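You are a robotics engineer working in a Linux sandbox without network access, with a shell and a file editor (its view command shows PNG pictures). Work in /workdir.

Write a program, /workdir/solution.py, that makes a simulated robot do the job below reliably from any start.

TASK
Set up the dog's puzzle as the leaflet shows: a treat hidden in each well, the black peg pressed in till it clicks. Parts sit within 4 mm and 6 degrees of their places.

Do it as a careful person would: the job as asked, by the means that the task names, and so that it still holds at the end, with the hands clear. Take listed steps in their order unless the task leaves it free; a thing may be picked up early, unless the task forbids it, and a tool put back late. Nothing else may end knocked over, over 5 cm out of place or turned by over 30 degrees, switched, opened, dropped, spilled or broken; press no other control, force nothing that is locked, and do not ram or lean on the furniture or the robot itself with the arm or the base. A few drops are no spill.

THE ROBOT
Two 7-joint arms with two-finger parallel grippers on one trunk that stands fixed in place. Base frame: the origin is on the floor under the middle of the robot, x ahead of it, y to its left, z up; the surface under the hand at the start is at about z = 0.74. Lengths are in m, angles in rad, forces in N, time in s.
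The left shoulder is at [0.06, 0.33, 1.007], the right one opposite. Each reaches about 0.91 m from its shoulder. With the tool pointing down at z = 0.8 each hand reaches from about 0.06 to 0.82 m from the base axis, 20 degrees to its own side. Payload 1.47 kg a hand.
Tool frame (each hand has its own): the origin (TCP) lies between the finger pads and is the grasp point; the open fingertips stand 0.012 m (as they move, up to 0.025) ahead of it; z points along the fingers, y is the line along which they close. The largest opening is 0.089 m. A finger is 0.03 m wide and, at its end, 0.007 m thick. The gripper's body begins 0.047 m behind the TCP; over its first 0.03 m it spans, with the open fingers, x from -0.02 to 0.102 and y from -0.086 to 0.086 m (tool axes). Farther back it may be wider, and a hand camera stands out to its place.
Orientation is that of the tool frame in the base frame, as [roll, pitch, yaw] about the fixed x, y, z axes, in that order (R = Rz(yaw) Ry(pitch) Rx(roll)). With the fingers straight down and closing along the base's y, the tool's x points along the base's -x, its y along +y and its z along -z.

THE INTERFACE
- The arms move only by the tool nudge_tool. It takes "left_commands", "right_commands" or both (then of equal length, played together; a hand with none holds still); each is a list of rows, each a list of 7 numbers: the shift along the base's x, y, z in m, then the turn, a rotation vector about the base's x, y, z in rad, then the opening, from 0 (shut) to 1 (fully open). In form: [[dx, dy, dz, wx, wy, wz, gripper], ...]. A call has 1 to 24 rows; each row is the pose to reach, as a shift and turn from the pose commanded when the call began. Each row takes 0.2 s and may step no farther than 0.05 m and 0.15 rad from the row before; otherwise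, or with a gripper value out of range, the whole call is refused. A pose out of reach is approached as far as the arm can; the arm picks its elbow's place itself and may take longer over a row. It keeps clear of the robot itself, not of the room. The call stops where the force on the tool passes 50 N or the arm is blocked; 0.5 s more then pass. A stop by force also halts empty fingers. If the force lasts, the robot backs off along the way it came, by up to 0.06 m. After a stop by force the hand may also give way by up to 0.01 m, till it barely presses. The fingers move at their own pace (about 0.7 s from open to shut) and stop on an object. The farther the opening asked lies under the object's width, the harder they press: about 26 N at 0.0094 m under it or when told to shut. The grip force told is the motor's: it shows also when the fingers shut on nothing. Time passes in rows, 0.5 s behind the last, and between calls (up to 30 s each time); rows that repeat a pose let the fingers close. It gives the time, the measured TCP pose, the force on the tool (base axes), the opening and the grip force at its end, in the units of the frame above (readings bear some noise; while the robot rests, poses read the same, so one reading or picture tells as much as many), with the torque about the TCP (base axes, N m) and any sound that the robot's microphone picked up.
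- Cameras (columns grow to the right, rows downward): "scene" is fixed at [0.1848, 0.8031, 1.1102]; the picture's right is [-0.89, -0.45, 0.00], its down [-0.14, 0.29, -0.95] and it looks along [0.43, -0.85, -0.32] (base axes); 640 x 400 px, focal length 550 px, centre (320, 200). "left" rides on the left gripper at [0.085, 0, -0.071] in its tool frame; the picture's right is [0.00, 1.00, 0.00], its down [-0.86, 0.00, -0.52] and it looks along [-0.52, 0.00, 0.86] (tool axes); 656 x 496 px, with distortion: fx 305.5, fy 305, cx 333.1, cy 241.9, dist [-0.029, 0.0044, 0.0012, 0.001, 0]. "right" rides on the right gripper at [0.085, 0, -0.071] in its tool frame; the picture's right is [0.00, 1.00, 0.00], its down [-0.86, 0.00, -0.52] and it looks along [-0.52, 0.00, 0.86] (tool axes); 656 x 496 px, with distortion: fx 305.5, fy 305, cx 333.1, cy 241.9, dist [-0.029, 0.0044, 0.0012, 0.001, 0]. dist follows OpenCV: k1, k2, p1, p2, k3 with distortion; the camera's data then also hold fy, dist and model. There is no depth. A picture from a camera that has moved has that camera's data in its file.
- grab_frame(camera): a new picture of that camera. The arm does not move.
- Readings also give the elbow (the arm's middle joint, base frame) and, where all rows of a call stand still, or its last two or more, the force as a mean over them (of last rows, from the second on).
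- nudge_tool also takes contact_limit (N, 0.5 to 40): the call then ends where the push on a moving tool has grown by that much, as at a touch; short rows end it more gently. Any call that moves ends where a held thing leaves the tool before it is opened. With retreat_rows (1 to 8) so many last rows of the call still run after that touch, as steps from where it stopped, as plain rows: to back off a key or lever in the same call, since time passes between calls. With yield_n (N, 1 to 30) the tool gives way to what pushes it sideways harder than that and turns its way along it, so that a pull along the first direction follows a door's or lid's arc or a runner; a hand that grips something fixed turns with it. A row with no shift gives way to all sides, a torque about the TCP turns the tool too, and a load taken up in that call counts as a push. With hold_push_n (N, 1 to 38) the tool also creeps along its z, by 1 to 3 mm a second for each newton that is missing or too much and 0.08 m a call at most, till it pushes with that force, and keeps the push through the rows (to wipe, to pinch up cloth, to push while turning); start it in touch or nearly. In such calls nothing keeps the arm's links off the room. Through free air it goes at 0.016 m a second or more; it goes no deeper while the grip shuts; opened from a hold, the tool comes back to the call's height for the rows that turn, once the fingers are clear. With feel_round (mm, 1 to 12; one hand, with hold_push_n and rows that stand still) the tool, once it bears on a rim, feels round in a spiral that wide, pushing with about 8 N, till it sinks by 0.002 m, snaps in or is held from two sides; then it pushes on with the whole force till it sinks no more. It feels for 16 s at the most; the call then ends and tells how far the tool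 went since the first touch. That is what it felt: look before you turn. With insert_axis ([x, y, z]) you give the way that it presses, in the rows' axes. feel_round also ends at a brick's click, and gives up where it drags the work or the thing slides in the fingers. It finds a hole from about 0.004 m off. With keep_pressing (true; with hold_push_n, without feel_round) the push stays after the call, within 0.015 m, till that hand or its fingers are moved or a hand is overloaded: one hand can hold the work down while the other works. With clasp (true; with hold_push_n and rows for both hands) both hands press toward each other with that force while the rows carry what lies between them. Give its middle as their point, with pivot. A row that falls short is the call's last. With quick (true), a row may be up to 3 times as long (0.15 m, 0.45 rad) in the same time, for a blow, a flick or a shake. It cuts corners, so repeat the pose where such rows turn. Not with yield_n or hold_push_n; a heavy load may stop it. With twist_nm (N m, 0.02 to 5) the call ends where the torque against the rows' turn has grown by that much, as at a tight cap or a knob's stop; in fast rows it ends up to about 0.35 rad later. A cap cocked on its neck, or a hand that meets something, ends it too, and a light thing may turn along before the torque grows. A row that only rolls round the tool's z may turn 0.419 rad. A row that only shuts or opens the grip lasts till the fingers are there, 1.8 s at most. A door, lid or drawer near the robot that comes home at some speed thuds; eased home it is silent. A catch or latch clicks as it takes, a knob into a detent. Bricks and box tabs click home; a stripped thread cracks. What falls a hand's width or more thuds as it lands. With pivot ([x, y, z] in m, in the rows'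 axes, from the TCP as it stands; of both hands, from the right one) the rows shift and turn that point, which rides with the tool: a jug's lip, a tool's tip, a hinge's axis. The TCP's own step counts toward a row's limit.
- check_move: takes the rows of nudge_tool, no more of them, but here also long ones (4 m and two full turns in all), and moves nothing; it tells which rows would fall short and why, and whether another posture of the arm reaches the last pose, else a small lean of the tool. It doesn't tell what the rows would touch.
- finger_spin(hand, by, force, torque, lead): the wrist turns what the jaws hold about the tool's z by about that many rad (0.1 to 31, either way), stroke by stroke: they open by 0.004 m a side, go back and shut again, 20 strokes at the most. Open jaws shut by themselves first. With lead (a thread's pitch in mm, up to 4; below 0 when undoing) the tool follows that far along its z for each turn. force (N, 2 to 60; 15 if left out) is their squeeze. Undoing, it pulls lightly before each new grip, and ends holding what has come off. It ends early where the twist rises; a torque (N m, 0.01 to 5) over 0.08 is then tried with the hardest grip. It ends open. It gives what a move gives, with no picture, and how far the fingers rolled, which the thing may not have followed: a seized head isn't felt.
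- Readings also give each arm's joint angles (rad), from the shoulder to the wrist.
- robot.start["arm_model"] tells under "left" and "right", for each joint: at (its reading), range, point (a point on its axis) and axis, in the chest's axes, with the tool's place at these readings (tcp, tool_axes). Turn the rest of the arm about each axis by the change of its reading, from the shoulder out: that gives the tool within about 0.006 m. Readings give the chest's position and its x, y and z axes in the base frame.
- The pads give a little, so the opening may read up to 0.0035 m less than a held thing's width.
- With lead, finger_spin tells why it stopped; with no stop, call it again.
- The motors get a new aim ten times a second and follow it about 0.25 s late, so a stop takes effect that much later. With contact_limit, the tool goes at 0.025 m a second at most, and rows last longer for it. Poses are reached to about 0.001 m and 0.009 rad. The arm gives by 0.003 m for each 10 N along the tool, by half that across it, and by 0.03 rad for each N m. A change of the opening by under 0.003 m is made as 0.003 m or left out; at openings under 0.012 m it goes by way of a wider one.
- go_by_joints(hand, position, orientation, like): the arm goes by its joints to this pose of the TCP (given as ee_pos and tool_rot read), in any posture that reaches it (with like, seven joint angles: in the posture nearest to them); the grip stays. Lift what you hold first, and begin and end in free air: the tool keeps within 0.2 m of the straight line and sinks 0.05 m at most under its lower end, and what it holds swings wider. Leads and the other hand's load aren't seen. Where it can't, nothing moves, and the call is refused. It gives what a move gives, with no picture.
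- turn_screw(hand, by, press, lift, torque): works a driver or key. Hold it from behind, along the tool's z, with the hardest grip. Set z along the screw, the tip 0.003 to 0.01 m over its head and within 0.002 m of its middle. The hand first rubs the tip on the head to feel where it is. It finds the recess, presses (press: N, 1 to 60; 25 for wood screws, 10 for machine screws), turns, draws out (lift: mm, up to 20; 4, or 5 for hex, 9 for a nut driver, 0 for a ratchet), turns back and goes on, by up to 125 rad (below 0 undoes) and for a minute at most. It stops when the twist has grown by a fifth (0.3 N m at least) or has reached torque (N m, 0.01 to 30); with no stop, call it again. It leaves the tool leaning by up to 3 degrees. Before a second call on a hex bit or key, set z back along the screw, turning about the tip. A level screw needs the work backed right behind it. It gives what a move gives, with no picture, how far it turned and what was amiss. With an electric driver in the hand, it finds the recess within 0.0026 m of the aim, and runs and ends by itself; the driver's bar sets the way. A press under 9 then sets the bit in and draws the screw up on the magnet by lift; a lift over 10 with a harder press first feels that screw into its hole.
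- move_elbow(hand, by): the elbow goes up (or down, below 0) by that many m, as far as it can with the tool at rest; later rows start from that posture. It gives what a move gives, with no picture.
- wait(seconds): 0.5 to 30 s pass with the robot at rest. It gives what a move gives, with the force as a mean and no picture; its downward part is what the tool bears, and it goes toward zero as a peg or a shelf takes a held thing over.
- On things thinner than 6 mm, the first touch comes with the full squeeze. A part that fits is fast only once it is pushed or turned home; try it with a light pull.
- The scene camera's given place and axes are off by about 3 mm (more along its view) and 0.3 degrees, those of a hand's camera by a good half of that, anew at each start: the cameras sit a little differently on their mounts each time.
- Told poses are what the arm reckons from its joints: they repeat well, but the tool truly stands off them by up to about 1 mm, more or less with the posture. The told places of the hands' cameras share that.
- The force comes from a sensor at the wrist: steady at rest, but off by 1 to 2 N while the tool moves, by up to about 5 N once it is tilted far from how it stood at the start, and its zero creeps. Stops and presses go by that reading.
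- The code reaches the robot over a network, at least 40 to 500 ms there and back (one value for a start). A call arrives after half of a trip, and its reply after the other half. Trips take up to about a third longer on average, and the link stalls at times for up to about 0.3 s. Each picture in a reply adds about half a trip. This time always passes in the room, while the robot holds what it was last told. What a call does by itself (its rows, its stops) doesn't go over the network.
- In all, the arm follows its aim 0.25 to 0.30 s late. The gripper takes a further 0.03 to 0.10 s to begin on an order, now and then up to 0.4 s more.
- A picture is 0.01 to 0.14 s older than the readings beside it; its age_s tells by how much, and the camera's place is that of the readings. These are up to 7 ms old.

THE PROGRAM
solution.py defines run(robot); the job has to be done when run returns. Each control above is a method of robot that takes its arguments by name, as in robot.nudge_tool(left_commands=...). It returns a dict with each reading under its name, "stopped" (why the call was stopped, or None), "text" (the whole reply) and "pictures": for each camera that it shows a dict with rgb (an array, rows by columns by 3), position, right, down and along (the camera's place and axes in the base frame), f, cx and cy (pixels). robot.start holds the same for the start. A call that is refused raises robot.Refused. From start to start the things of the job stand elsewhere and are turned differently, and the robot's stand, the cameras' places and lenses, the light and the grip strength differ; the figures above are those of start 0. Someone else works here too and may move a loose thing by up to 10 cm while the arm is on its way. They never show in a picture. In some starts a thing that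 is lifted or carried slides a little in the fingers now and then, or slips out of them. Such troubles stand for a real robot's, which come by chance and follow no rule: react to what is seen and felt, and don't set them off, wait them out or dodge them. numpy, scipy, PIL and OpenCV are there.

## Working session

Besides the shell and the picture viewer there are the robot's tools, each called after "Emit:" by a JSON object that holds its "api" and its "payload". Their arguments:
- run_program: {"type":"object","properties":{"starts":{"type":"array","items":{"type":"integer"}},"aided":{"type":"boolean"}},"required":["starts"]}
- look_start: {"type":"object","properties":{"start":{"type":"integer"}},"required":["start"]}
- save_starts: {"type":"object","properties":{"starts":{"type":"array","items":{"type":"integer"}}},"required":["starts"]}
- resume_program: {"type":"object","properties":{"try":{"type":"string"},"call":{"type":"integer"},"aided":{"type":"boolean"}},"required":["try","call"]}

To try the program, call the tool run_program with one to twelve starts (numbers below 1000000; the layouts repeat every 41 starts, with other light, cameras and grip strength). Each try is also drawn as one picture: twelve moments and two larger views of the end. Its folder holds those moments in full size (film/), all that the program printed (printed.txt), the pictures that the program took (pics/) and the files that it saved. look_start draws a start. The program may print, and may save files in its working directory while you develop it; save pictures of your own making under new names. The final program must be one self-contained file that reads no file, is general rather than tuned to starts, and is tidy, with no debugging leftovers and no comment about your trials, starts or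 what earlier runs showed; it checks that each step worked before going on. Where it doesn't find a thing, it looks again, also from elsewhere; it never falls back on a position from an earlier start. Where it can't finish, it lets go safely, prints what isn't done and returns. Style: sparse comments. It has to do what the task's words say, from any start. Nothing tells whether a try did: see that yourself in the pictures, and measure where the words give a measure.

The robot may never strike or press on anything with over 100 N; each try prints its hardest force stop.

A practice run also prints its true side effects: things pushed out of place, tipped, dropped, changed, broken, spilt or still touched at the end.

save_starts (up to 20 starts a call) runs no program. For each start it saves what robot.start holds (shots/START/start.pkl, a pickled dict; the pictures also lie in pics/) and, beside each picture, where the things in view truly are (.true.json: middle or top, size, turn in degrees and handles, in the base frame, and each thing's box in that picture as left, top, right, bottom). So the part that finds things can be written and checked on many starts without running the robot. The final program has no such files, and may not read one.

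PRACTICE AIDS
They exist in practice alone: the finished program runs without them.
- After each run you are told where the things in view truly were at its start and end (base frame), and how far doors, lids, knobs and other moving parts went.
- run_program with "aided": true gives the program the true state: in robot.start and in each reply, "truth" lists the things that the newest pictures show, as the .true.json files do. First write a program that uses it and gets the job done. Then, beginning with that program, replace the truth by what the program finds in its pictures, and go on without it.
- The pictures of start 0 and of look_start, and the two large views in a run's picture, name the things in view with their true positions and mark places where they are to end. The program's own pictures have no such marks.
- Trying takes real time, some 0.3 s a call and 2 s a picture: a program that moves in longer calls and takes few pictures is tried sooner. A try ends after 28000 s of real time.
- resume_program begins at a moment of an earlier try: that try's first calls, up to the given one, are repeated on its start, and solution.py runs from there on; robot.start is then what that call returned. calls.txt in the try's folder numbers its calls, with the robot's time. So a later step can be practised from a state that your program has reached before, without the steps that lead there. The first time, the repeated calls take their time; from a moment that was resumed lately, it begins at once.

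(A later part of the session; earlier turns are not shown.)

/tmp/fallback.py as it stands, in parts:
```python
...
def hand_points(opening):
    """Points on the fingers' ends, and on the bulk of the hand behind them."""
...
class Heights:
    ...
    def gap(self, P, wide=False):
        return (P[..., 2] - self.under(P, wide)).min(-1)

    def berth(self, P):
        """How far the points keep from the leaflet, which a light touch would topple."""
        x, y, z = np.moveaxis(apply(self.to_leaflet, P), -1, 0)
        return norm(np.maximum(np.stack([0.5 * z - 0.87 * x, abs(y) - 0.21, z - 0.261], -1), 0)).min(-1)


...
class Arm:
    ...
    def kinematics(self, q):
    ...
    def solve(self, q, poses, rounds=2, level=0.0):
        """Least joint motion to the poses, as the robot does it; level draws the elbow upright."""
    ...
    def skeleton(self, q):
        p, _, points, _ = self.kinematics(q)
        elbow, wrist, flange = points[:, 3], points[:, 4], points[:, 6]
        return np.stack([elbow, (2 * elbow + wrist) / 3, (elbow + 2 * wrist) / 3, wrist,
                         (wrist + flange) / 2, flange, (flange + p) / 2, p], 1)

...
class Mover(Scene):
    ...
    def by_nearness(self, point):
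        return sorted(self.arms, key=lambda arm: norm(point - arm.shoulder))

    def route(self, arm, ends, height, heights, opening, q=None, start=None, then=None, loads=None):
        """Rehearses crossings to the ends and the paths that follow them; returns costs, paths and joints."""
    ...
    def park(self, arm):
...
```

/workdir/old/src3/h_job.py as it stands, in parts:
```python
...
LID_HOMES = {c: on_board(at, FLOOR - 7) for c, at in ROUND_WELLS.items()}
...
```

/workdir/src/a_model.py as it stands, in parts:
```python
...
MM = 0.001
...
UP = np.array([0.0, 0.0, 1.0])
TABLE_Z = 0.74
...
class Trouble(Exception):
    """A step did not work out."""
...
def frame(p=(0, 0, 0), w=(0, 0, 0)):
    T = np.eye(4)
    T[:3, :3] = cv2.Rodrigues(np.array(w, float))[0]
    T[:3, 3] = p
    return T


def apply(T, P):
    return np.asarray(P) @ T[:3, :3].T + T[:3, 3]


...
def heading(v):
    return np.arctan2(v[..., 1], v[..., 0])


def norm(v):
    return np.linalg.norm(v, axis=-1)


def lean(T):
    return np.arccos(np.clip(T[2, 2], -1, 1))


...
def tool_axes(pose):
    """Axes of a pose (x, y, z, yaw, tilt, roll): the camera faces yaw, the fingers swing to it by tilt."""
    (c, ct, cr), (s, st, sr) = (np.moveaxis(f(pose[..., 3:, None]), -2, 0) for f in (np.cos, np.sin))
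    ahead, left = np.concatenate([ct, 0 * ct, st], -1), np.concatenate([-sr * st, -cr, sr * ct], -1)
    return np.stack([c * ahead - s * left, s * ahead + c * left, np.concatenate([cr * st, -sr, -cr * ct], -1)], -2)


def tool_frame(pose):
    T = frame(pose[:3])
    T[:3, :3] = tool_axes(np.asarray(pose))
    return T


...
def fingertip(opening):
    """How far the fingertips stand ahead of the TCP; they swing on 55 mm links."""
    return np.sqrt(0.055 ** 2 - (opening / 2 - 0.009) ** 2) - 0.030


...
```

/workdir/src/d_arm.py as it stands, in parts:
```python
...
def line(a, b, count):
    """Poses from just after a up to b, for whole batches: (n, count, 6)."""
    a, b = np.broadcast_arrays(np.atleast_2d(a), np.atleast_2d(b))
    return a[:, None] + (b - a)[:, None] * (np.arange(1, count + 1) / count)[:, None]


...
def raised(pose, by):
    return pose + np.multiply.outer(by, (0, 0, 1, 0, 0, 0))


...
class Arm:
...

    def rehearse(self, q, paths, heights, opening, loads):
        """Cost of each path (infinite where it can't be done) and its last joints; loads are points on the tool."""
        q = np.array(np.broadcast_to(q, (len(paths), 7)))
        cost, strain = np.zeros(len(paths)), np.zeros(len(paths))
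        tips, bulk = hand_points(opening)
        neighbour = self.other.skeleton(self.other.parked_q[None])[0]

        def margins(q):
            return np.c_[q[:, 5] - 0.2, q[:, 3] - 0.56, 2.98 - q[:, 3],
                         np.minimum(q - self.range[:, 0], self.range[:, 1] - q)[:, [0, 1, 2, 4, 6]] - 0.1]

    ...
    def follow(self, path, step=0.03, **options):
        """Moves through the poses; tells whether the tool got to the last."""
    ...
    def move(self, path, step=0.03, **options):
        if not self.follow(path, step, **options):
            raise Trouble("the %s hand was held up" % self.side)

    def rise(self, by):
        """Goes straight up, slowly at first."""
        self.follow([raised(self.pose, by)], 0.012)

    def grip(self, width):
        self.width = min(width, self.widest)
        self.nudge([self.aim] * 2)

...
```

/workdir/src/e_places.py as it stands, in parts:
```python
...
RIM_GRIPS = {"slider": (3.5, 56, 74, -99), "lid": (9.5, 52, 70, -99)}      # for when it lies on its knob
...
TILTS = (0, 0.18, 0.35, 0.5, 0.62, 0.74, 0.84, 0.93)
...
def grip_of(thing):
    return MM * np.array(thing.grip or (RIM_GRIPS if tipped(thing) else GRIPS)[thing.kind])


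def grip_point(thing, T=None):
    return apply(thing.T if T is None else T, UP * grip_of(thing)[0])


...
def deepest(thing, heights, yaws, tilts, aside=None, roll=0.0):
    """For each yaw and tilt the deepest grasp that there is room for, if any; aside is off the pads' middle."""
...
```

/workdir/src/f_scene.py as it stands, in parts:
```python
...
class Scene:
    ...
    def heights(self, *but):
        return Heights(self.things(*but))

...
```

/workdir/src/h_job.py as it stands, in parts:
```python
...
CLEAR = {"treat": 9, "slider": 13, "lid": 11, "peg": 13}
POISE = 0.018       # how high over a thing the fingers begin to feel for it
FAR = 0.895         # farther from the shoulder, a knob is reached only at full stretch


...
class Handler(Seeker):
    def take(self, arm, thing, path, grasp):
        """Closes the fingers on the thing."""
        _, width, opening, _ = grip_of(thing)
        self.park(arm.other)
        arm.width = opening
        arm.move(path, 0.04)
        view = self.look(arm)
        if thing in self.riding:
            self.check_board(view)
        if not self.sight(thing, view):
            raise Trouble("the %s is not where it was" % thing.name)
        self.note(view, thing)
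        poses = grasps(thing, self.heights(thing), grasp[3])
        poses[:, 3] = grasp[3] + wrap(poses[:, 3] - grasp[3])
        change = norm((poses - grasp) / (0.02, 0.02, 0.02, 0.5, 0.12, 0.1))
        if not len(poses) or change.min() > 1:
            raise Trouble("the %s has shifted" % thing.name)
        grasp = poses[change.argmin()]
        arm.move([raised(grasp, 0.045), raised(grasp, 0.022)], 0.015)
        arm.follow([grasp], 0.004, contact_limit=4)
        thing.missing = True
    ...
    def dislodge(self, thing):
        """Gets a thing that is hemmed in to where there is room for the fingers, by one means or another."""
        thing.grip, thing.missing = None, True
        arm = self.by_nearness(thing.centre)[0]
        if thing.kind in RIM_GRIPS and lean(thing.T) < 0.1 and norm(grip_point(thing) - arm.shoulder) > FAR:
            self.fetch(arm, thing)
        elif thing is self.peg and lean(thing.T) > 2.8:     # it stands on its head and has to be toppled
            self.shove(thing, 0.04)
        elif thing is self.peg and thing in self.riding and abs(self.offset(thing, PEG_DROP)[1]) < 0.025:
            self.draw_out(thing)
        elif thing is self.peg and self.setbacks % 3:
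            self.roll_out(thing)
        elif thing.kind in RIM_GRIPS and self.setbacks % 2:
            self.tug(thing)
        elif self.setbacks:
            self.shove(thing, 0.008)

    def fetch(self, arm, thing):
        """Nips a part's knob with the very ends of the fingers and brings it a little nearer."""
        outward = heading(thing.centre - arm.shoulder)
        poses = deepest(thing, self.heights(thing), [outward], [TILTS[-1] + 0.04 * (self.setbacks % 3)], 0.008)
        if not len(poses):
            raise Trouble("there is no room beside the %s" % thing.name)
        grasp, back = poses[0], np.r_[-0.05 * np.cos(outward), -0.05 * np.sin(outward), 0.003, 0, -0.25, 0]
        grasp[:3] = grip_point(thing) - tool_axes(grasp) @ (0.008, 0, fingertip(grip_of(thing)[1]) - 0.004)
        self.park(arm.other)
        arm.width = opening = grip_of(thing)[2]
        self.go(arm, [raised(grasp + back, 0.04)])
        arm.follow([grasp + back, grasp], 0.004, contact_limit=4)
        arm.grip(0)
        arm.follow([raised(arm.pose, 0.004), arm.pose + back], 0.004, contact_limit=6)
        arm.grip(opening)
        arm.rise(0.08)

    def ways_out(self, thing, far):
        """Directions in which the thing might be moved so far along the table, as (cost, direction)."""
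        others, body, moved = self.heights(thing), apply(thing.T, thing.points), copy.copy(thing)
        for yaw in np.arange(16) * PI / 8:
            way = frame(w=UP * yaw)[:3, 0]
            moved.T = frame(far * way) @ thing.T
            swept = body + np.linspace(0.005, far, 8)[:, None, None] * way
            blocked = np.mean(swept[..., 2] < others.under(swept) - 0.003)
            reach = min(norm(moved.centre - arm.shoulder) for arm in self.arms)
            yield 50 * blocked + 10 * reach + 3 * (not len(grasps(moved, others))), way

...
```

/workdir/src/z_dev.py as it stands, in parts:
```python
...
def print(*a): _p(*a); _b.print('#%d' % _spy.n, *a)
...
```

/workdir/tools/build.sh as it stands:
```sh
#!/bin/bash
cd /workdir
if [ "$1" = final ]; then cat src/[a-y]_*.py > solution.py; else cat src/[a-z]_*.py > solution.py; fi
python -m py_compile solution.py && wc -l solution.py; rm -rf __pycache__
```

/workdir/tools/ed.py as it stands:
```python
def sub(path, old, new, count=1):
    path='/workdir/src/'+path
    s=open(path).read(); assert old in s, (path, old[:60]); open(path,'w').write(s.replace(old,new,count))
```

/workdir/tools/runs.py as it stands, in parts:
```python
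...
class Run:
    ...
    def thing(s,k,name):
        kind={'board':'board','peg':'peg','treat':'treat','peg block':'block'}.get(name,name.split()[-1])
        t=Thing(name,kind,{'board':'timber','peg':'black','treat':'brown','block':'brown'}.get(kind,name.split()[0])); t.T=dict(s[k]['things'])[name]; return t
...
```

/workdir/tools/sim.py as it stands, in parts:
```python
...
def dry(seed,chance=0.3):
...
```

```bash
cd /workdir && sed -n 80,176p src/a_model.py
```

```text
    return MM * np.vstack([np.c_[at[0] + r * np.cos(a), at[1] + r * np.sin(a), 0 * a + z] for r, z in profile])


def box(xs, ys, zs, cuts=2):
    return MM * np.array([(x, y, z) for x in np.linspace(*xs, cuts) for y in ys for z in zs], float)


def grid(xs, ys, zs, counts):
    axes = [np.linspace(*span, n) for span, n in zip((xs, ys, zs), counts)]
    return MM * np.stack(np.meshgrid(*axes, indexing="ij"), -1).reshape(-1, 3)


def plate(half_x, half_y, corner, zs):
    a = np.arange(4)[:, None] * PI / 2 + np.linspace(0, PI / 2, 4)
    middles = np.array([(1, 1), (-1, 1), (-1, -1), (1, -1)]) * (half_x - corner, half_y - corner)
    rim = (middles[:, None] + corner * np.stack([np.cos(a), np.sin(a)], -1)).reshape(-1, 2)
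    return MM * np.vstack([np.c_[rim, np.full(len(rim), z)] for z in zs])


def fingertip(opening):
    """How far the fingertips stand ahead of the TCP; they swing on 55 mm links."""
    return np.sqrt(0.055 ** 2 - (opening / 2 - 0.009) ** 2) - 0.030


def finger_pieces(opening):
    w, t = opening / 2 / MM, fingertip(opening) / MM
    one = [box((-15, 15), (w, w + 7), (t - 34, t)),
           box((-10, 10), (w + 1, w + 14), (t - 55, t - 13)),
           np.vstack([box((-15, 15), (w + 4, w + 20), (t - 55, t - 39)), box((-15, 15), (10, 28), (-80, -76))]),
           np.vstack([box((-8, 8), (w + 15, w + 38), (t - 60, t - 52)), box((-8, 8), (27, 43), (-95, -85))])]
    return one + [piece * (1, -1, 1) for piece in one]


BOARD_HALF = (0.15, 0.095)
FLOOR = 32
CHANNEL_Y = 45
CHANNEL_WELLS = {"green": (-110, CHANNEL_Y), "orange": (-59, CHANNEL_Y), "purple": (-8, CHANNEL_Y)}
ROUND_WELLS = {"blue": (95, -50), "yellow": (0, -50), "red": (-95, -50)}
WELLS = {**CHANNEL_WELLS, **ROUND_WELLS}
PEG_HOLE = (27.4, CHANNEL_Y)
PEG_LOOSE, PEG_HOME, PEG_LENGTH = 17, 7, 52
PEG_LEAN = 1.44
DISH_FLOOR = 4
WELL_FLOOR = 7
TREAT_HEIGHT = 16
LID_HEIGHT = 39
BAY = (105, CHANNEL_Y)
SLAB = np.vstack([plate(150, 95, 5, (0, FLOOR)), box((-140, 140), (-95, 95), (0, FLOOR), 15)])
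RAILS = [box((-147, 145), (3, 16), (FLOOR, 41), 15), box((-147, 145), (74, 87), (FLOOR, 41), 15),
         box((-147, 60), (3, 24), (41, 46), 11), box((-147, 60), (66, 87), (41, 46), 11),
         box((-147, -136.5), (3, 87), (FLOOR, 46))]

SHAPES = {
    "board": [SLAB] + RAILS,
    "slider": [plate(25, 28, 4.5, (0, 7)), lathe((7.7, 7), (7.7, 20)),
               lathe((7.7, 20), (10.4, 24), (10.4, 32), (8.3, 34))],
    "lid": [lathe((16.5, 0), (16.5, 7)), lathe((26, 7), (26, 12)), lathe((8, 12), (8, 25)),
            lathe((8, 25), (10.5, 29), (10.5, 37), (9, 39))],
    "peg": [lathe((5, 0), (6.5, 1.7), (6.5, 37)), lathe((6.5, 36.5), (11.7, 39), (11.7, 50.7), (10.7, 52))],
    "treat": [np.vstack([plate(6.7, 6.7, 0.2, (0, 16)), plate(8, 8, 1.5, (0.5, 15.5)), plate(8.5, 8.5, 2, (2, 14))])],
    "block": [plate(25, 25, 2, (0, 18))],
    "leaflet": [MM * np.array([(0.5 * s, y, 0.87 * s) for s in np.linspace(0, 300, 9) for y in (-210, 210)])],
}

# Outlines of the board: colour, whether it lies inside (1) or outside (-1), and pieces.
BOARD_OUTLINES = [("timber", 1, SHAPES["board"]), ("brown", 1, RAILS)] + [
    (colour, side, [lathe((r, FLOOR), at=at, sides=60)])
    for colour, at in ROUND_WELLS.items() for side, r in ((1, 34), (-1, 28))]


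def ring_pieces(at):
    inner, outer = (lathe((r, FLOOR), at=at, sides=16) for r in (29.5, 34))
    return [np.array([inner[i - 1], inner[i], outer[i], outer[i - 1]]) for i in range(16)]


# Hue and its half range in degrees, least and most saturation.
COLOURS = {"red": (1, 10, 0.38, 2), "orange": (22, 9, 0.66, 2), "yellow": (49, 8, 0.44, 2),
           "green": (124, 36, 0.19, 2), "blue": (221, 20, 0.24, 2), "purple": (278, 34, 0.19, 2),
           "brown": (17, 12, 0.24, 0.72), "timber": (28, 20, 0.19, 0.7)}


class Thing:
    def __init__(self, name, kind, colour):
        self.name, self.kind, self.colour = name, kind, colour
        self.pieces = SHAPES[kind]
        self.outlines = BOARD_OUTLINES if kind == "board" else [(colour, 1, self.pieces)]
        self.points = np.vstack(self.pieces)
        self.middle = (self.points.min(0) + self.points.max(0)) / 2
        self.T, self.score, self.missing, self.grip = None, 0.0, False, None

    @property
    def centre(self):
        return apply(self.T, self.middle)

    def solid(self, T=None):
        return [apply(self.T if T is None else T, piece) for piece in self.pieces]
```

```bash
cd /workdir/tools && python - <<'E'
from ed import sub
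sub('h_job.py','''        outward = heading(thing.centre - arm.shoulder)
        poses = deepest(thing, self.heights(thing), [outward], [TILTS[-1] + 0.04 * (self.setbacks % 3)], 0.008)
        if not len(poses):
            raise Trouble("there is no room beside the %s" % thing.name)
        grasp, back = poses[0], np.r_[-0.05 * np.cos(outward), -0.05 * np.sin(outward), 0.003, 0, -0.25, 0]
        grasp[:3] = grip_point(thing) - tool_axes(grasp) @ (0.008, 0, fingertip(grip_of(thing)[1]) - 0.004)
        self.park(arm.other)
        arm.width = opening = grip_of(thing)[2]
''','''        _, width, opening, _ = grip_of(thing)
        knob = grip_point(thing) + 0.002 * UP
        outward, beyond = heading(knob - arm.shoulder), norm(knob - arm.shoulder) - FAR
        grasp = np.array([0, 0, 0, outward, min(0.78 + 7 * beyond, 1.0), 0])
        grasp[:3] = knob - tool_axes(grasp) @ (0.005, 0, fingertip(width) - 0.004)
        back = np.array([-0.05 * np.cos(outward), -0.05 * np.sin(outward), 0.003, 0, -0.28, 0])
        if self.heights(thing).gap(apply(tool_frame(grasp), np.vstack(hand_points(opening))), True) < 0:
            raise Trouble("there is no room beside the %s" % thing.name)
        self.park(arm.other)
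        arm.width = opening
''')
sub('h_job.py','FAR = 0.895 ','FAR = 0.89  ')
E
cd .. && tools/build.sh && cat > /tmp/far.py <<'E'
import sys; sys.path.insert(0,'/workdir/tools')
from sim import *
np.set_printoptions(precision=3)
f=Arm.follow
def g(a,*p,**k):
    r=f(a,*p,**k)
    if a.side=='left': print(a.side,r,a.pose,a.q)
    return r
Arm.follow=g
for x,y in ((.925,.321),(.94,.321),(.955,.321),(.94,.45)):
    J=dry(18); arm=J.left; lid=J.lids['red']
    for t in (J.lids['blue'],J.lids['yellow']): t.T=J.board.T@LID_HOMES[t.colour]
    lid.T=frame((x,y,.74)); print(x,norm(grip_point(lid)-arm.shoulder))
    try: J.dislodge(lid)
    except Trouble as e: print(e)
    print(J.robot.bad,J.robot.berth)
E
python /tmp/far.py
```

```text
2096 solution.py
0.925 0.8962609162515123
there is no room beside the red lid
[] {False: (999, ''), True: (999, '')}
Traceback (most recent call last):
  File "/tmp/far.py", line 11, in <module>
    J=dry(18); arm=J.left; lid=J.lids['red']
  File "/workdir/tools/sim.py", line 80, in dry
    s=seed%20; W=world(s); bot=Bot(W.robot.start); J=Dry(bot); bot.job=J; J.rng=np.random.default_rng(seed); J.asked=set(); J.chance=chance; J.notes=[]
                 ~~~~~^^^
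  File "/workdir/tools/plantest.py", line 17, in world
    f=[x for v in V for x in spot(J.peg,v.without(J.board.solid())) if norm(apply(x[1],J.peg.middle)-t['centre'])<.03]
                             ~~~~^^^^^^^^^^^^^^^^^^^^^^^^^^^^^^^^^^
  File "/workdir/solution.py", line 511, in spot
    for there, area in glimpses(thing, view, DISH_FLOOR if thing.kind == "treat" else 0):
                       ~~~~~~~~^^^^^^^^^^^^^^^^^^^^^^^^^^^^^^^^^^^^^^^^^^^^^^^^^^^^^^^^^
  File "/workdir/tools/sim.py", line 86, in <lambda>
    vis.calibrate=lambda b,v:(np.zeros(6),1); vis.spot_leaflet=lambda *v:None; vis.glimpses=lambda t,*a:[(J.true,1)]
                                                                                                          ^^^^^^
AttributeError: 'Dry' object has no attribute 'true'
```

```bash
cd /workdir && cp old/src14_before/h_job.py src/h_job.py && cd tools && python - <<'E'
from ed import sub
sub('h_job.py','''        if thing is self.peg and lean(thing.T) > 2.8:       # it stands on its head and has to be toppled
''','''        arm = self.by_nearness(thing.centre)[0]
        if thing.kind in RIM_GRIPS and lean(thing.T) < 0.1 and norm(grip_point(thing) - arm.shoulder) > FAR:
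            self.fetch(arm, thing)
        elif thing is self.peg and lean(thing.T) > 2.8:     # it stands on its head and has to be toppled
''')
sub('h_job.py','''POISE = 0.018       # how high over a thing the fingers begin to feel for it
''','''POISE = 0.018       # how high over a thing the fingers begin to feel for it
FAR = 0.885         # farther from the shoulder, a knob is reached only at full stretch
''')
sub('h_job.py','''    def ways_out(self, thing, far):
''','''    def fetch(self, arm, thing):
        """Nips a part's knob with the very ends of the fingers and brings it a little nearer."""
        knob, opening, heights = grip_point(thing) + 0.002 * UP, 0.034, self.heights(thing)
        outward = heading(knob - arm.shoulder)
        nips = np.array([(0, 0, 0, outward + by, tilt, 0) for by in np.linspace(-0.6, 0.6, 17)
                         for tilt in np.linspace(0.74, 1.02, 8)])
        nips[:, :3] = knob - tool_axes(nips) @ (0.005, 0, fingertip(grip_of(thing)[1]) - 0.004)
        nearer = nips - (0.05 * np.cos(outward), 0.05 * np.sin(outward), -0.003, 0, 0.28, 0)
        overs = raised(nearer, 0.04)
        then = np.concatenate([line(overs, nearer, 3), line(nearer, nips, 8)], 1)
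        cost, paths, joints = self.route(arm, overs, TABLE_Z + 0.11, self.heights(), opening)
        cost += arm.rehearse(joints, then, heights, opening, np.zeros((len(nips), 1, 3)), slack=0.14)[0]
        if not np.isfinite(cost).any():
            raise Trouble("the %s is out of reach" % thing.name)
        best = cost.argmin()
        self.park(arm.other)
        arm.width = opening
        arm.move(paths[best], 0.04)
        arm.follow(then[best], 0.004, contact_limit=4)
        arm.grip(0)
        arm.follow([raised(arm.pose, 0.003), nearer[best]], 0.004, contact_limit=6)
        arm.grip(opening + 0.01)
        arm.rise(0.08)

    def ways_out(self, thing, far):
''')
sub('d_arm.py','def rehearse(self, q, paths, heights, opening, loads):','def rehearse(self, q, paths, heights, opening, loads, slack=0.0):')
sub('d_arm.py','q[:, 5] - 0.2, q[:, 3] - 0.56,','q[:, 5] - 0.2 + slack, q[:, 3] - 0.56 + slack / 2,')
E
cd .. && tools/build.sh && cat > /tmp/far.py <<'E'
import sys; sys.path.insert(0,'/workdir/tools')
from sim import *
np.set_printoptions(precision=3)
f=Arm.follow
def g(a,*p,**k):
    r=f(a,*p,**k)
    if a.side=='left': print(a.side,r,a.pose,a.q)
    return r
Arm.follow=g
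keep=vis.glimpses,vis.spot_leaflet
for x,y in ((.925,.321),(.94,.321),(.948,.321),(.955,.321),(.94,.45)):
    vis.glimpses,vis.spot_leaflet=keep
    J=dry(18); arm=J.left; lid=J.lids['red']
    for t in (J.lids['blue'],J.lids['yellow']): t.T=J.board.T@LID_HOMES[t.colour]
    lid.T=frame((x,y,.74)); print(x,norm(grip_point(lid)-arm.shoulder))
    try: J.dislodge(lid)
    except Trouble as e: print(e)
    print(J.robot.bad,J.robot.berth)
E
python /tmp/far.py
```

```text
2101 solution.py
0.925 0.8962609162515123
left True [ 0.857  0.332  0.825 -0.536  0.74  -0.   ] [ 0.173  1.062 -0.417  1.112  1.294  0.679 -1.394]
left True [ 0.907  0.331  0.782 -0.536  1.02  -0.   ] [ 0.01   1.357 -0.213  0.74   1.562  0.593 -1.683]
left True [ 0.857  0.332  0.785 -0.536  0.74  -0.   ] [ 0.153  1.136 -0.382  1.077  1.334  0.641 -1.446]
left True [ 0.857  0.332  0.865 -0.536  0.74  -0.   ] [ 0.189  0.998 -0.45   1.126  1.247  0.721 -1.335]
[] {False: (24, ''), True: (24, '')}
0.94 0.9107478410624974
left True [ 0.872  0.331  0.825 -0.46   0.74  -0.   ] [ 0.184  1.112 -0.432  1.04   1.266  0.633 -1.273]
left True [ 0.922  0.33   0.782 -0.46   1.02  -0.   ] [ 0.023  1.457 -0.235  0.581  1.499  0.516 -1.524]
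left True [ 0.872  0.331  0.785 -0.46   0.74  -0.   ] [ 0.164  1.188 -0.397  1.001  1.302  0.593 -1.32 ]
left True [ 0.872  0.331  0.865 -0.46   0.74  -0.   ] [ 0.2    1.048 -0.466  1.058  1.221  0.678 -1.217]
[] {False: (19, ''), True: (19, '')}
0.948 0.91848093611136
left True [ 0.878  0.328  0.825 -0.31   0.74  -0.   ] [ 0.238  1.128 -0.458  1.047  1.23   0.518 -1.09 ]
left True [ 0.928  0.327  0.782 -0.31   1.02  -0.   ] [ 0.074  1.496 -0.25   0.54   1.458  0.347 -1.363]
left True [ 0.878  0.328  0.785 -0.31   0.74  -0.   ] [ 0.215  1.206 -0.418  1.002  1.266  0.475 -1.137]
left True [ 0.878  0.328  0.865 -0.31   0.74  -0.   ] [ 0.257  1.063 -0.498  1.069  1.184  0.566 -1.035]
[] {False: (22, ''), True: (35, '')}
0.955 0.9252511172649294
the red lid is out of reach
[] {False: (999, ''), True: (999, '')}
0.94 0.9185612826589199
left True [ 0.87   0.447  0.825 -0.165  0.74  -0.   ] [ 0.125  1.146 -0.531  1.042  1.301  0.551 -1.103]
left True [ 0.92   0.453  0.782 -0.165  1.02  -0.   ] [-0.051  1.504 -0.34   0.536  1.545  0.373 -1.363]
left True [ 0.87   0.447  0.785 -0.165  0.74  -0.   ] [ 0.102  1.222 -0.492  0.997  1.339  0.508 -1.149]
left True [ 0.87   0.447  0.865 -0.165  0.74  -0.   ] [ 0.144  1.081 -0.57   1.064  1.253  0.598 -1.049]
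[] {False: (132, ''), True: (139, '')}
```

```bash
cd /workdir && cat > /tmp/far2.py <<'E'
import sys; sys.path.insert(0,'/workdir/tools')
from sim import *
np.set_printoptions(precision=3)
J=dry(18); arm=J.left; lid=J.lids['red']
for t in (J.lids['blue'],J.lids['yellow']): t.T=J.board.T@LID_HOMES[t.colour]
lid.T=frame((.955,.321,.74)); H=J.heights(lid)
knob=grip_point(lid)+.002*UP
for by in (0,-.075,-.15,-.225,-.3):
  for tilt in (.98,1.04,1.1):
    p=np.array([0,0,0,by,tilt,0]); p[:3]=knob-tool_axes(p)@(.005,0,fingertip(.021)-.004)
    q=np.array([[0,1.3,0,.8,0.5 if by else 0,.3,-.5 if by else 0]])
    for k in np.linspace(.03,0,16): q=arm.solve(q,(p-(k,0,0,0,0,0))[None],3)
    t,b=hand_points(.034); T=tool_frame(p)
    print(by,tilt,q[0],'miss %.1f'%(1000*norm(arm.kinematics(q)[0][0]-p[:3])),'gap %.0f %.0f berth %.0f'%(1000*H.gap(apply(T,t)),1000*H.gap(apply(T,b),True),1000*H.berth(apply(T,b))),H.gap(arm.skeleton(q)[:,:4],True),H.berth(arm.skeleton(q)[:,:6]))
E
python /tmp/far2.py
```

```text
0 0.98 [ 0.019  1.517 -0.027  0.606  0.007  0.039  0.026] miss 0.0 gap 16 -145 berth 10 [0.117] [0.09]
0 1.04 [ 0.021  1.538 -0.033  0.615  0.01  -0.051  0.028] miss 0.0 gap 16 -148 berth 10 [0.101] [0.09]
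0 1.1 [ 0.022  1.583 -0.041  0.58   0.016 -0.121  0.03 ] miss 0.0 gap 16 -151 berth 10 [0.084] [0.09]
-0.075 0.98 [ 0.049  1.537 -0.035  0.546  0.503  0.088 -0.487] miss 0.0 gap 16 -133 berth 13 [0.124] [0.098]
-0.075 1.04 [ 0.035  1.559  0.064  0.542  0.533  0.002 -0.607] miss 0.0 gap 16 -136 berth 13 [0.092] [0.098]
-0.075 1.1 [ 0.023  1.612  0.182  0.481  0.545 -0.057 -0.733] miss 0.0 gap 16 -139 berth 13 [0.082] [0.098]
-0.15 0.98 [-0.006  1.536  0.126  0.535  0.474  0.119 -0.66 ] miss 0.0 gap 16 -116 berth 17 [0.13] [0.106]
-0.15 1.04 [-0.031  1.548  0.264  0.555  0.48   0.028 -0.795] miss 0.0 gap 16 -119 berth 17 [0.12] [0.107]
-0.15 1.1 [-0.056  1.586  0.432  0.533  0.475 -0.041 -0.953] miss 0.0 gap 16 -121 berth 17 [0.093] [0.107]
-0.225 0.98 [-0.047  1.554  0.244  0.492  0.454  0.181 -0.799] miss 0.0 gap 16 37 berth 21 [0.136] [0.114]
-0.225 1.04 [-0.088  1.553  0.416  0.551  0.42   0.08  -0.928] miss 0.0 gap 16 30 berth 21 [0.127] [0.115]
-0.225 1.1 [-0.127  1.582  0.601  0.565  0.383  0.006 -1.072] miss 0.0 gap 16 24 berth 21 [0.12] [0.116]
-0.3 0.98 [-0.086  1.602  0.396  0.407  0.323  0.268 -0.863] miss 1.3 gap 16 37 berth 25 [0.139] [0.122]
-0.3 1.04 [-0.127  1.581  0.532  0.504  0.345  0.163 -1.012] miss 0.0 gap 16 30 berth 25 [0.131] [0.124]
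-0.3 1.1 [-0.172  1.598  0.709  0.551  0.31   0.086 -1.149] miss 0.0 gap 16 24 berth 26 [0.124] [0.124]
```

```bash
cd /workdir && cp old/src14_before/d_arm.py src/d_arm.py && cd tools && python - <<'E'
from ed import sub
sub('h_job.py','''        cost += arm.rehearse(joints, then, heights, opening, np.zeros((len(nips), 1, 3)), slack=0.14)[0]
        if not np.isfinite(cost).any():
''','''        more, joints = arm.rehearse(joints, then[:, :-1], heights, opening, np.zeros((len(nips), 1, 3)))
        cost += more + norm(arm.kinematics(arm.solve(joints, nips))[0] - nips[:, :3]) / MM
        if not np.isfinite(cost).any():
''')
E
cd .. && tools/build.sh && sed -i 's/(.955,.321),(.94,.45)/(.955,.321),(.96,.321),(.94,.45),(.93,.55)/' /tmp/far.py && python /tmp/far.py
```

```text
2102 solution.py
0.925 0.8962609162515123
left True [ 0.857  0.332  0.825 -0.536  0.74  -0.   ] [ 0.173  1.062 -0.417  1.112  1.294  0.679 -1.394]
left True [ 0.907  0.331  0.782 -0.536  1.02  -0.   ] [ 0.01   1.357 -0.213  0.74   1.562  0.593 -1.683]
left True [ 0.857  0.332  0.785 -0.536  0.74  -0.   ] [ 0.153  1.136 -0.382  1.077  1.334  0.641 -1.446]
left True [ 0.857  0.332  0.865 -0.536  0.74  -0.   ] [ 0.189  0.998 -0.45   1.126  1.247  0.721 -1.335]
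[] {False: (24, ''), True: (24, '')}
0.94 0.9107478410624974
left True [ 0.872  0.331  0.825 -0.46   0.74  -0.   ] [ 0.184  1.112 -0.432  1.04   1.266  0.633 -1.273]
left True [ 0.922  0.33   0.782 -0.46   1.02  -0.   ] [ 0.023  1.457 -0.235  0.581  1.499  0.516 -1.524]
left True [ 0.872  0.331  0.785 -0.46   0.74  -0.   ] [ 0.164  1.188 -0.397  1.001  1.302  0.593 -1.32 ]
left True [ 0.872  0.331  0.865 -0.46   0.74  -0.   ] [ 0.2    1.048 -0.466  1.058  1.221  0.678 -1.217]
[] {False: (19, ''), True: (19, '')}
0.948 0.91848093611136
left True [ 0.879  0.329  0.825 -0.385  0.74  -0.   ] [ 0.205  1.136 -0.447  1.015  1.242  0.581 -1.168]
left True [ 0.929  0.329  0.782 -0.385  1.02  -0.   ] [ 0.039  1.531 -0.265  0.472  1.441  0.442 -1.376]
left True [ 0.879  0.329  0.785 -0.385  0.74  -0.   ] [ 0.184  1.214 -0.411  0.971  1.277  0.54  -1.213]
left True [ 0.879  0.329  0.865 -0.385  0.74  -0.   ] [ 0.222  1.071 -0.484  1.034  1.199  0.628 -1.114]
[] {False: (26, ''), True: (39, '')}
0.955 0.9252511172649294
the red lid is out of reach
[] {False: (999, ''), True: (999, '')}
0.96 0.930089044124271
the red lid is out of reach
[] {False: (999, ''), True: (999, '')}
0.94 0.9185612826589199
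left True [ 0.871  0.448  0.825 -0.24   0.74  -0.   ] [ 0.088  1.152 -0.513  1.01   1.305  0.61  -1.179]
left True [ 0.92   0.455  0.782 -0.24   1.02  -0.   ] [-0.091  1.539 -0.343  0.466  1.517  0.462 -1.375]
left True [ 0.871  0.448  0.785 -0.24   0.74  -0.   ] [ 0.067  1.228 -0.478  0.967  1.342  0.569 -1.222]
left True [ 0.871  0.448  0.865 -0.24   0.74  -0.   ] [ 0.105  1.088 -0.55   1.03   1.261  0.656 -1.125]
[] {False: (136, ''), True: (140, '')}
0.93 0.9274873745771423
the red lid is out of reach
[] {False: (999, ''), True: (999, '')}
```

```bash
cd /workdir && cat > /tmp/far2.py <<'E'
import sys; sys.path.insert(0,'/workdir/tools')
from sim import *
np.set_printoptions(precision=3)
J=dry(18); arm=J.left; lid=J.lids['red']
for t in (J.lids['blue'],J.lids['yellow']): t.T=J.board.T@LID_HOMES[t.colour]
lid.T=frame((.955,.321,.74)); H=J.heights(lid)
knob=grip_point(lid)+.002*UP
for by in (-.15,-.235,-.31):
  for tilt in (.98,1.02,1.06):
    p=np.array([0,0,0,by,tilt,0]); p[:3]=knob-tool_axes(p)@(.005,0,fingertip(.021)-.004)
    n=p-(.05,0,-.003,0,.28,0); o=raised(n,.04)
    c,paths,q=J.route(arm,o[None],TABLE_Z+.11,J.heights(),.034); print(by,tilt,c,q[0])
    if not np.isfinite(c[0]): continue
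    for k,w in enumerate(np.concatenate([line(o,n,3),line(n,p,8)],1)[0]):
        q=arm.solve(q,w[None]); t,b=hand_points(.034); T=tool_frame(w)
        if k>7: print('   ',q[0],'miss %.1f'%(1000*norm(arm.kinematics(q)[0][0]-w[:3])),'gap %.0f %.0f berth %.0f'%(1000*H.gap(apply(T,t)),1000*H.gap(apply(T,b),True),1000*H.berth(apply(T,b))),H.gap(arm.skeleton(q)[:,:4],True),H.berth(arm.skeleton(q)[:,:6]))
E
python /tmp/far2.py
```

```text
-0.15 0.98 [inf] [ 0.316  1.171 -0.585  1.007  1.119  0.507 -0.758]
-0.15 1.02 [inf] [ 0.321  1.159 -0.562  1.041  1.186  0.452 -0.836]
-0.15 1.06 [inf] [ 0.322  1.149 -0.535  1.065  1.259  0.401 -0.922]
-0.235 0.98 [1.773] [ 0.258  1.172 -0.509  0.982  1.117  0.527 -0.877]
    [ 0.132  1.441 -0.344  0.638  1.267  0.337 -1.062] miss 0.0 gap 16 43 berth 20 [0.166] [0.12]
    [ 0.11   1.507 -0.341  0.533  1.263  0.329 -1.047] miss 0.1 gap 16 41 berth 21 [0.157] [0.118]
    [ 0.062  1.656 -0.384  0.295  1.18   0.349 -0.904] miss 2.5 gap 16 37 berth 21 [0.141] [0.115]
-0.235 1.02 [1.77] [ 0.263  1.161 -0.492  1.015  1.194  0.48  -0.961]
    [ 0.132  1.436 -0.314  0.651  1.369  0.302 -1.183] miss 0.0 gap 16 40 berth 21 [0.163] [0.121]
    [ 0.112  1.502 -0.311  0.547  1.368  0.294 -1.172] miss 0.1 gap 16 36 berth 21 [0.154] [0.118]
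    [ 0.078  1.63  -0.352  0.348  1.309  0.304 -1.059] miss 1.5 gap 16 33 berth 22 [0.139] [0.115]
-0.235 1.06 [1.857] [ 0.265  1.152 -0.471  1.04   1.278  0.437 -1.052]
    [ 0.129  1.435 -0.288  0.653  1.481  0.276 -1.312] miss 0.0 gap 16 35 berth 21 [0.161] [0.121]
    [ 0.111  1.503 -0.286  0.548  1.482  0.268 -1.302] miss 0.1 gap 16 32 berth 21 [0.152] [0.119]
    [ 0.083  1.629 -0.332  0.355  1.426  0.275 -1.188] miss 1.5 gap 16 28 berth 22 [0.137] [0.116]
-0.31 0.98 [1.7] [ 0.225  1.177 -0.49   0.952  1.14   0.579 -0.97 ]
    [ 0.098  1.453 -0.333  0.597  1.289  0.413 -1.144] miss 0.0 gap 16 43 berth 24 [0.17] [0.127]
    [ 0.073  1.532 -0.334  0.472  1.278  0.41  -1.114] miss 0.2 gap 16 41 berth 25 [0.16] [0.125]
    [ 0.09   1.468 -0.184  0.585  1.284  0.347 -1.264] miss 30.6 gap 16 37 berth 26 [0.158] [0.106]
-0.31 1.02 [1.705] [ 0.23   1.164 -0.474  0.989  1.216  0.536 -1.054]
    [ 0.1    1.443 -0.307  0.622  1.389  0.382 -1.261] miss 0.0 gap 16 40 berth 25 [0.167] [0.128]
    [ 0.079  1.515 -0.306  0.509  1.385  0.377 -1.242] miss 0.1 gap 16 36 berth 25 [0.158] [0.126]
    [ 0.012  1.737 -0.367  0.151  1.232  0.406 -1.001] miss 7.8 gap 16 33 berth 26 [0.135] [0.122]
-0.31 1.06 [1.712] [ 0.232  1.153 -0.455  1.017  1.298  0.498 -1.142]
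    [ 0.099  1.437 -0.285  0.637  1.495  0.36  -1.381] miss 0.0 gap 16 35 berth 25 [0.165] [0.129]
    [ 0.08   1.506 -0.283  0.528  1.496  0.355 -1.367] miss 0.1 gap 16 32 berth 26 [0.156] [0.127]
    [ 0.042  1.672 -0.343  0.269  1.419  0.369 -1.209] miss 3.9 gap 16 28 berth 26 [0.138] [0.123]
```

```bash
cd /workdir/tools && python - <<'E'
from ed import sub
sub('h_job.py','line(nearer, nips, 8)','line(nearer, nips, 6)')
sub('h_job.py','np.linspace(0.74, 1.02, 8)','np.linspace(0.78, 1.02, 5)')
E
cd .. && tools/build.sh && python /tmp/far.py
```

```text
2102 solution.py
0.925 0.8962609162515123
left True [ 0.857  0.332  0.825 -0.536  0.74  -0.   ] [ 0.173  1.062 -0.417  1.112  1.294  0.679 -1.394]
left True [ 0.907  0.331  0.782 -0.536  1.02  -0.   ] [ 0.01   1.357 -0.213  0.74   1.562  0.593 -1.683]
left True [ 0.857  0.332  0.785 -0.536  0.74  -0.   ] [ 0.153  1.136 -0.382  1.077  1.334  0.641 -1.446]
left True [ 0.857  0.332  0.865 -0.536  0.74  -0.   ] [ 0.189  0.998 -0.45   1.126  1.247  0.721 -1.335]
[] {False: (24, ''), True: (24, '')}
0.94 0.9107478410624974
left True [ 0.872  0.331  0.825 -0.46   0.74  -0.   ] [ 0.184  1.112 -0.432  1.04   1.266  0.633 -1.273]
left True [ 0.922  0.33   0.782 -0.46   1.02  -0.   ] [ 0.023  1.457 -0.235  0.581  1.499  0.516 -1.524]
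left True [ 0.872  0.331  0.785 -0.46   0.74  -0.   ] [ 0.164  1.188 -0.397  1.001  1.302  0.593 -1.32 ]
left True [ 0.872  0.331  0.865 -0.46   0.74  -0.   ] [ 0.2    1.048 -0.466  1.058  1.221  0.678 -1.217]
[] {False: (19, ''), True: (19, '')}
0.948 0.91848093611136
left True [ 0.879  0.329  0.825 -0.385  0.74  -0.   ] [ 0.205  1.136 -0.447  1.015  1.242  0.581 -1.168]
left True [ 0.929  0.329  0.782 -0.385  1.02  -0.   ] [ 0.039  1.531 -0.265  0.472  1.441  0.442 -1.376]
left True [ 0.879  0.329  0.785 -0.385  0.74  -0.   ] [ 0.184  1.214 -0.411  0.971  1.277  0.54  -1.213]
left True [ 0.879  0.329  0.865 -0.385  0.74  -0.   ] [ 0.222  1.071 -0.484  1.034  1.199  0.628 -1.114]
[] {False: (26, ''), True: (39, '')}
0.955 0.9252511172649294
the red lid is out of reach
[] {False: (999, ''), True: (999, '')}
0.96 0.930089044124271
the red lid is out of reach
[] {False: (999, ''), True: (999, '')}
0.94 0.9185612826589199
left True [ 0.87   0.447  0.825 -0.165  0.74  -0.   ] [ 0.125  1.146 -0.531  1.042  1.301  0.551 -1.103]
left True [ 0.92   0.453  0.782 -0.165  1.02  -0.   ] [-0.051  1.504 -0.34   0.536  1.545  0.373 -1.363]
left True [ 0.87   0.447  0.785 -0.165  0.74  -0.   ] [ 0.102  1.222 -0.492  0.997  1.339  0.508 -1.149]
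left True [ 0.87   0.447  0.865 -0.165  0.74  -0.   ] [ 0.144  1.081 -0.57   1.064  1.253  0.598 -1.049]
[] {False: (132, ''), True: (139, '')}
0.93 0.9274873745771423
left True [ 0.863  0.531  0.826  0.323  0.68  -0.   ] [ 0.125  1.232 -0.68   0.983  0.952  0.469 -0.345]
left True [ 0.911  0.544  0.783  0.323  0.96  -0.   ] [-0.144  1.662 -0.488  0.353  0.523  0.21   0.009]
left True [ 0.863  0.531  0.786  0.323  0.68  -0.   ] [ 0.08   1.291 -0.592  0.949  0.897  0.397 -0.33 ]
left True [ 0.863  0.531  0.866  0.323  0.68  -0.   ] [ 0.118  1.149 -0.658  1.006  0.854  0.504 -0.3  ]
[] {False: (207, ''), True: (182, '')}
```

Emit:
{"api": "resume_program", "payload": {"try": "041_start4118", "call": 253, "aided": true}}

```text
start 4118: the program ran to its end; ended at 778 s after 89 calls; force stops 0; side effects: none; picture: runs/042_start4118/film.png
truly, at the start (base frame, m): puzzle board middle [0.573, -0.019, 0.763], turned 21.0 degrees; dog treat middle [0.686, 0.279, 0.752], turned -113.0 degrees; dog treat middle [0.679, 0.235, 0.752], turned -106.0 degrees; dog treat middle [0.673, 0.19, 0.752], turned -99.0 degrees; dog treat middle [0.731, 0.273, 0.752], turned -92.0 degrees; dog treat middle [0.725, 0.228, 0.752], turned -85.0 degrees; dog treat middle [0.718, 0.183, 0.752], turned -78.0 degrees; blue lid middle [0.528, 0.232, 0.759], turned 64.0 degrees; red lid middle [0.893, 0.313, 0.759], turned -158.0 degrees; yellow lid middle [0.743, 0.383, 0.759], turned 121.0 degrees; orange slider middle [0.809, -0.251, 0.757], turned -70.0 degrees; purple slider middle [0.624, -0.33, 0.757], turned 5.0 degrees; green slider middle [0.603, -0.485, 0.757], turned -123.0 degrees; locking peg middle [0.703, -0.208, 0.75], turned 44.0 degrees;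 treat dish middle [0.702, 0.231, 0.746], turned -98.0 degrees
truly, at the end (base frame, m): puzzle board middle [0.571, -0.018, 0.763], turned 21.0 degrees; blue lid middle [0.677, -0.031, 0.784], turned 58.0 degrees; red lid middle [0.499, -0.097, 0.784], turned 104.0 degrees; yellow lid middle [0.588, -0.065, 0.784], turned 75.0 degrees; orange slider middle [0.499, 0.004, 0.789], turned 21.0 degrees; purple slider middle [0.546, 0.022, 0.789], turned 21.0 degrees; green slider middle [0.452, -0.014, 0.789], turned -159.0 degrees; locking peg middle [0.58, 0.034, 0.773], turned 70.0 degrees; peg block middle [0.707, -0.323, 0.749], turned -90.0 degrees
#0 time: 561.9
left_ee_pos: [0.8872, 0.3155, 0.8146]
left_tool_rot: [-3.14, -0.742, -0.787]
left_force: [0.6, -0.1, -1.1]
left_torque: [-0.06, -0.02, -0.05]
left_opening: 0.0439
left_grip_force: 0.1
left_joint angles: [-0.129, 1.445, 0.145, 0.391, 0.559, 0.906, -1.194]
left_elbow: [0.3559, 0.361, 0.9922]
left hand out of reach, approached as far as the arm can: row 4 (row 4: the arm is stretched; short by 0.007 m and 0.0 rad)
right_ee_pos: [0.3597, -0.4605, 0.9996]
right_tool_rot: [3.14, 0.005, 0.003]
right_force: [0.0, 0.9, -0.5]
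right_torque: [-0.14, -0.02, 0.01]
right_opening: 0.0
right_grip_force: 21.8
right_joint angles: [-0.401, -0.51, -0.007, 2.421, -0.007, 1.234, -0.407]
right_elbow: [-0.0288, -0.2918, 1.2879]
left joints allow a turn about the tool's z of: [2.094, -4.189]
chest position: [-0.0001, 0.0, 1.0071]
chest axes: [[1.0, 0.0001, 0.0], [-0.0001, 1.0, 0.0], [0.0, 0.0, 1.0]]
#1 Trying again: the left hand could not get out of the way
#2 Trying again: the left hand could not get out of the way
#59 Trying again: there is no way to bring the red lid
#85 The puzzle is set up.
#85 real 401 cpu 38
```

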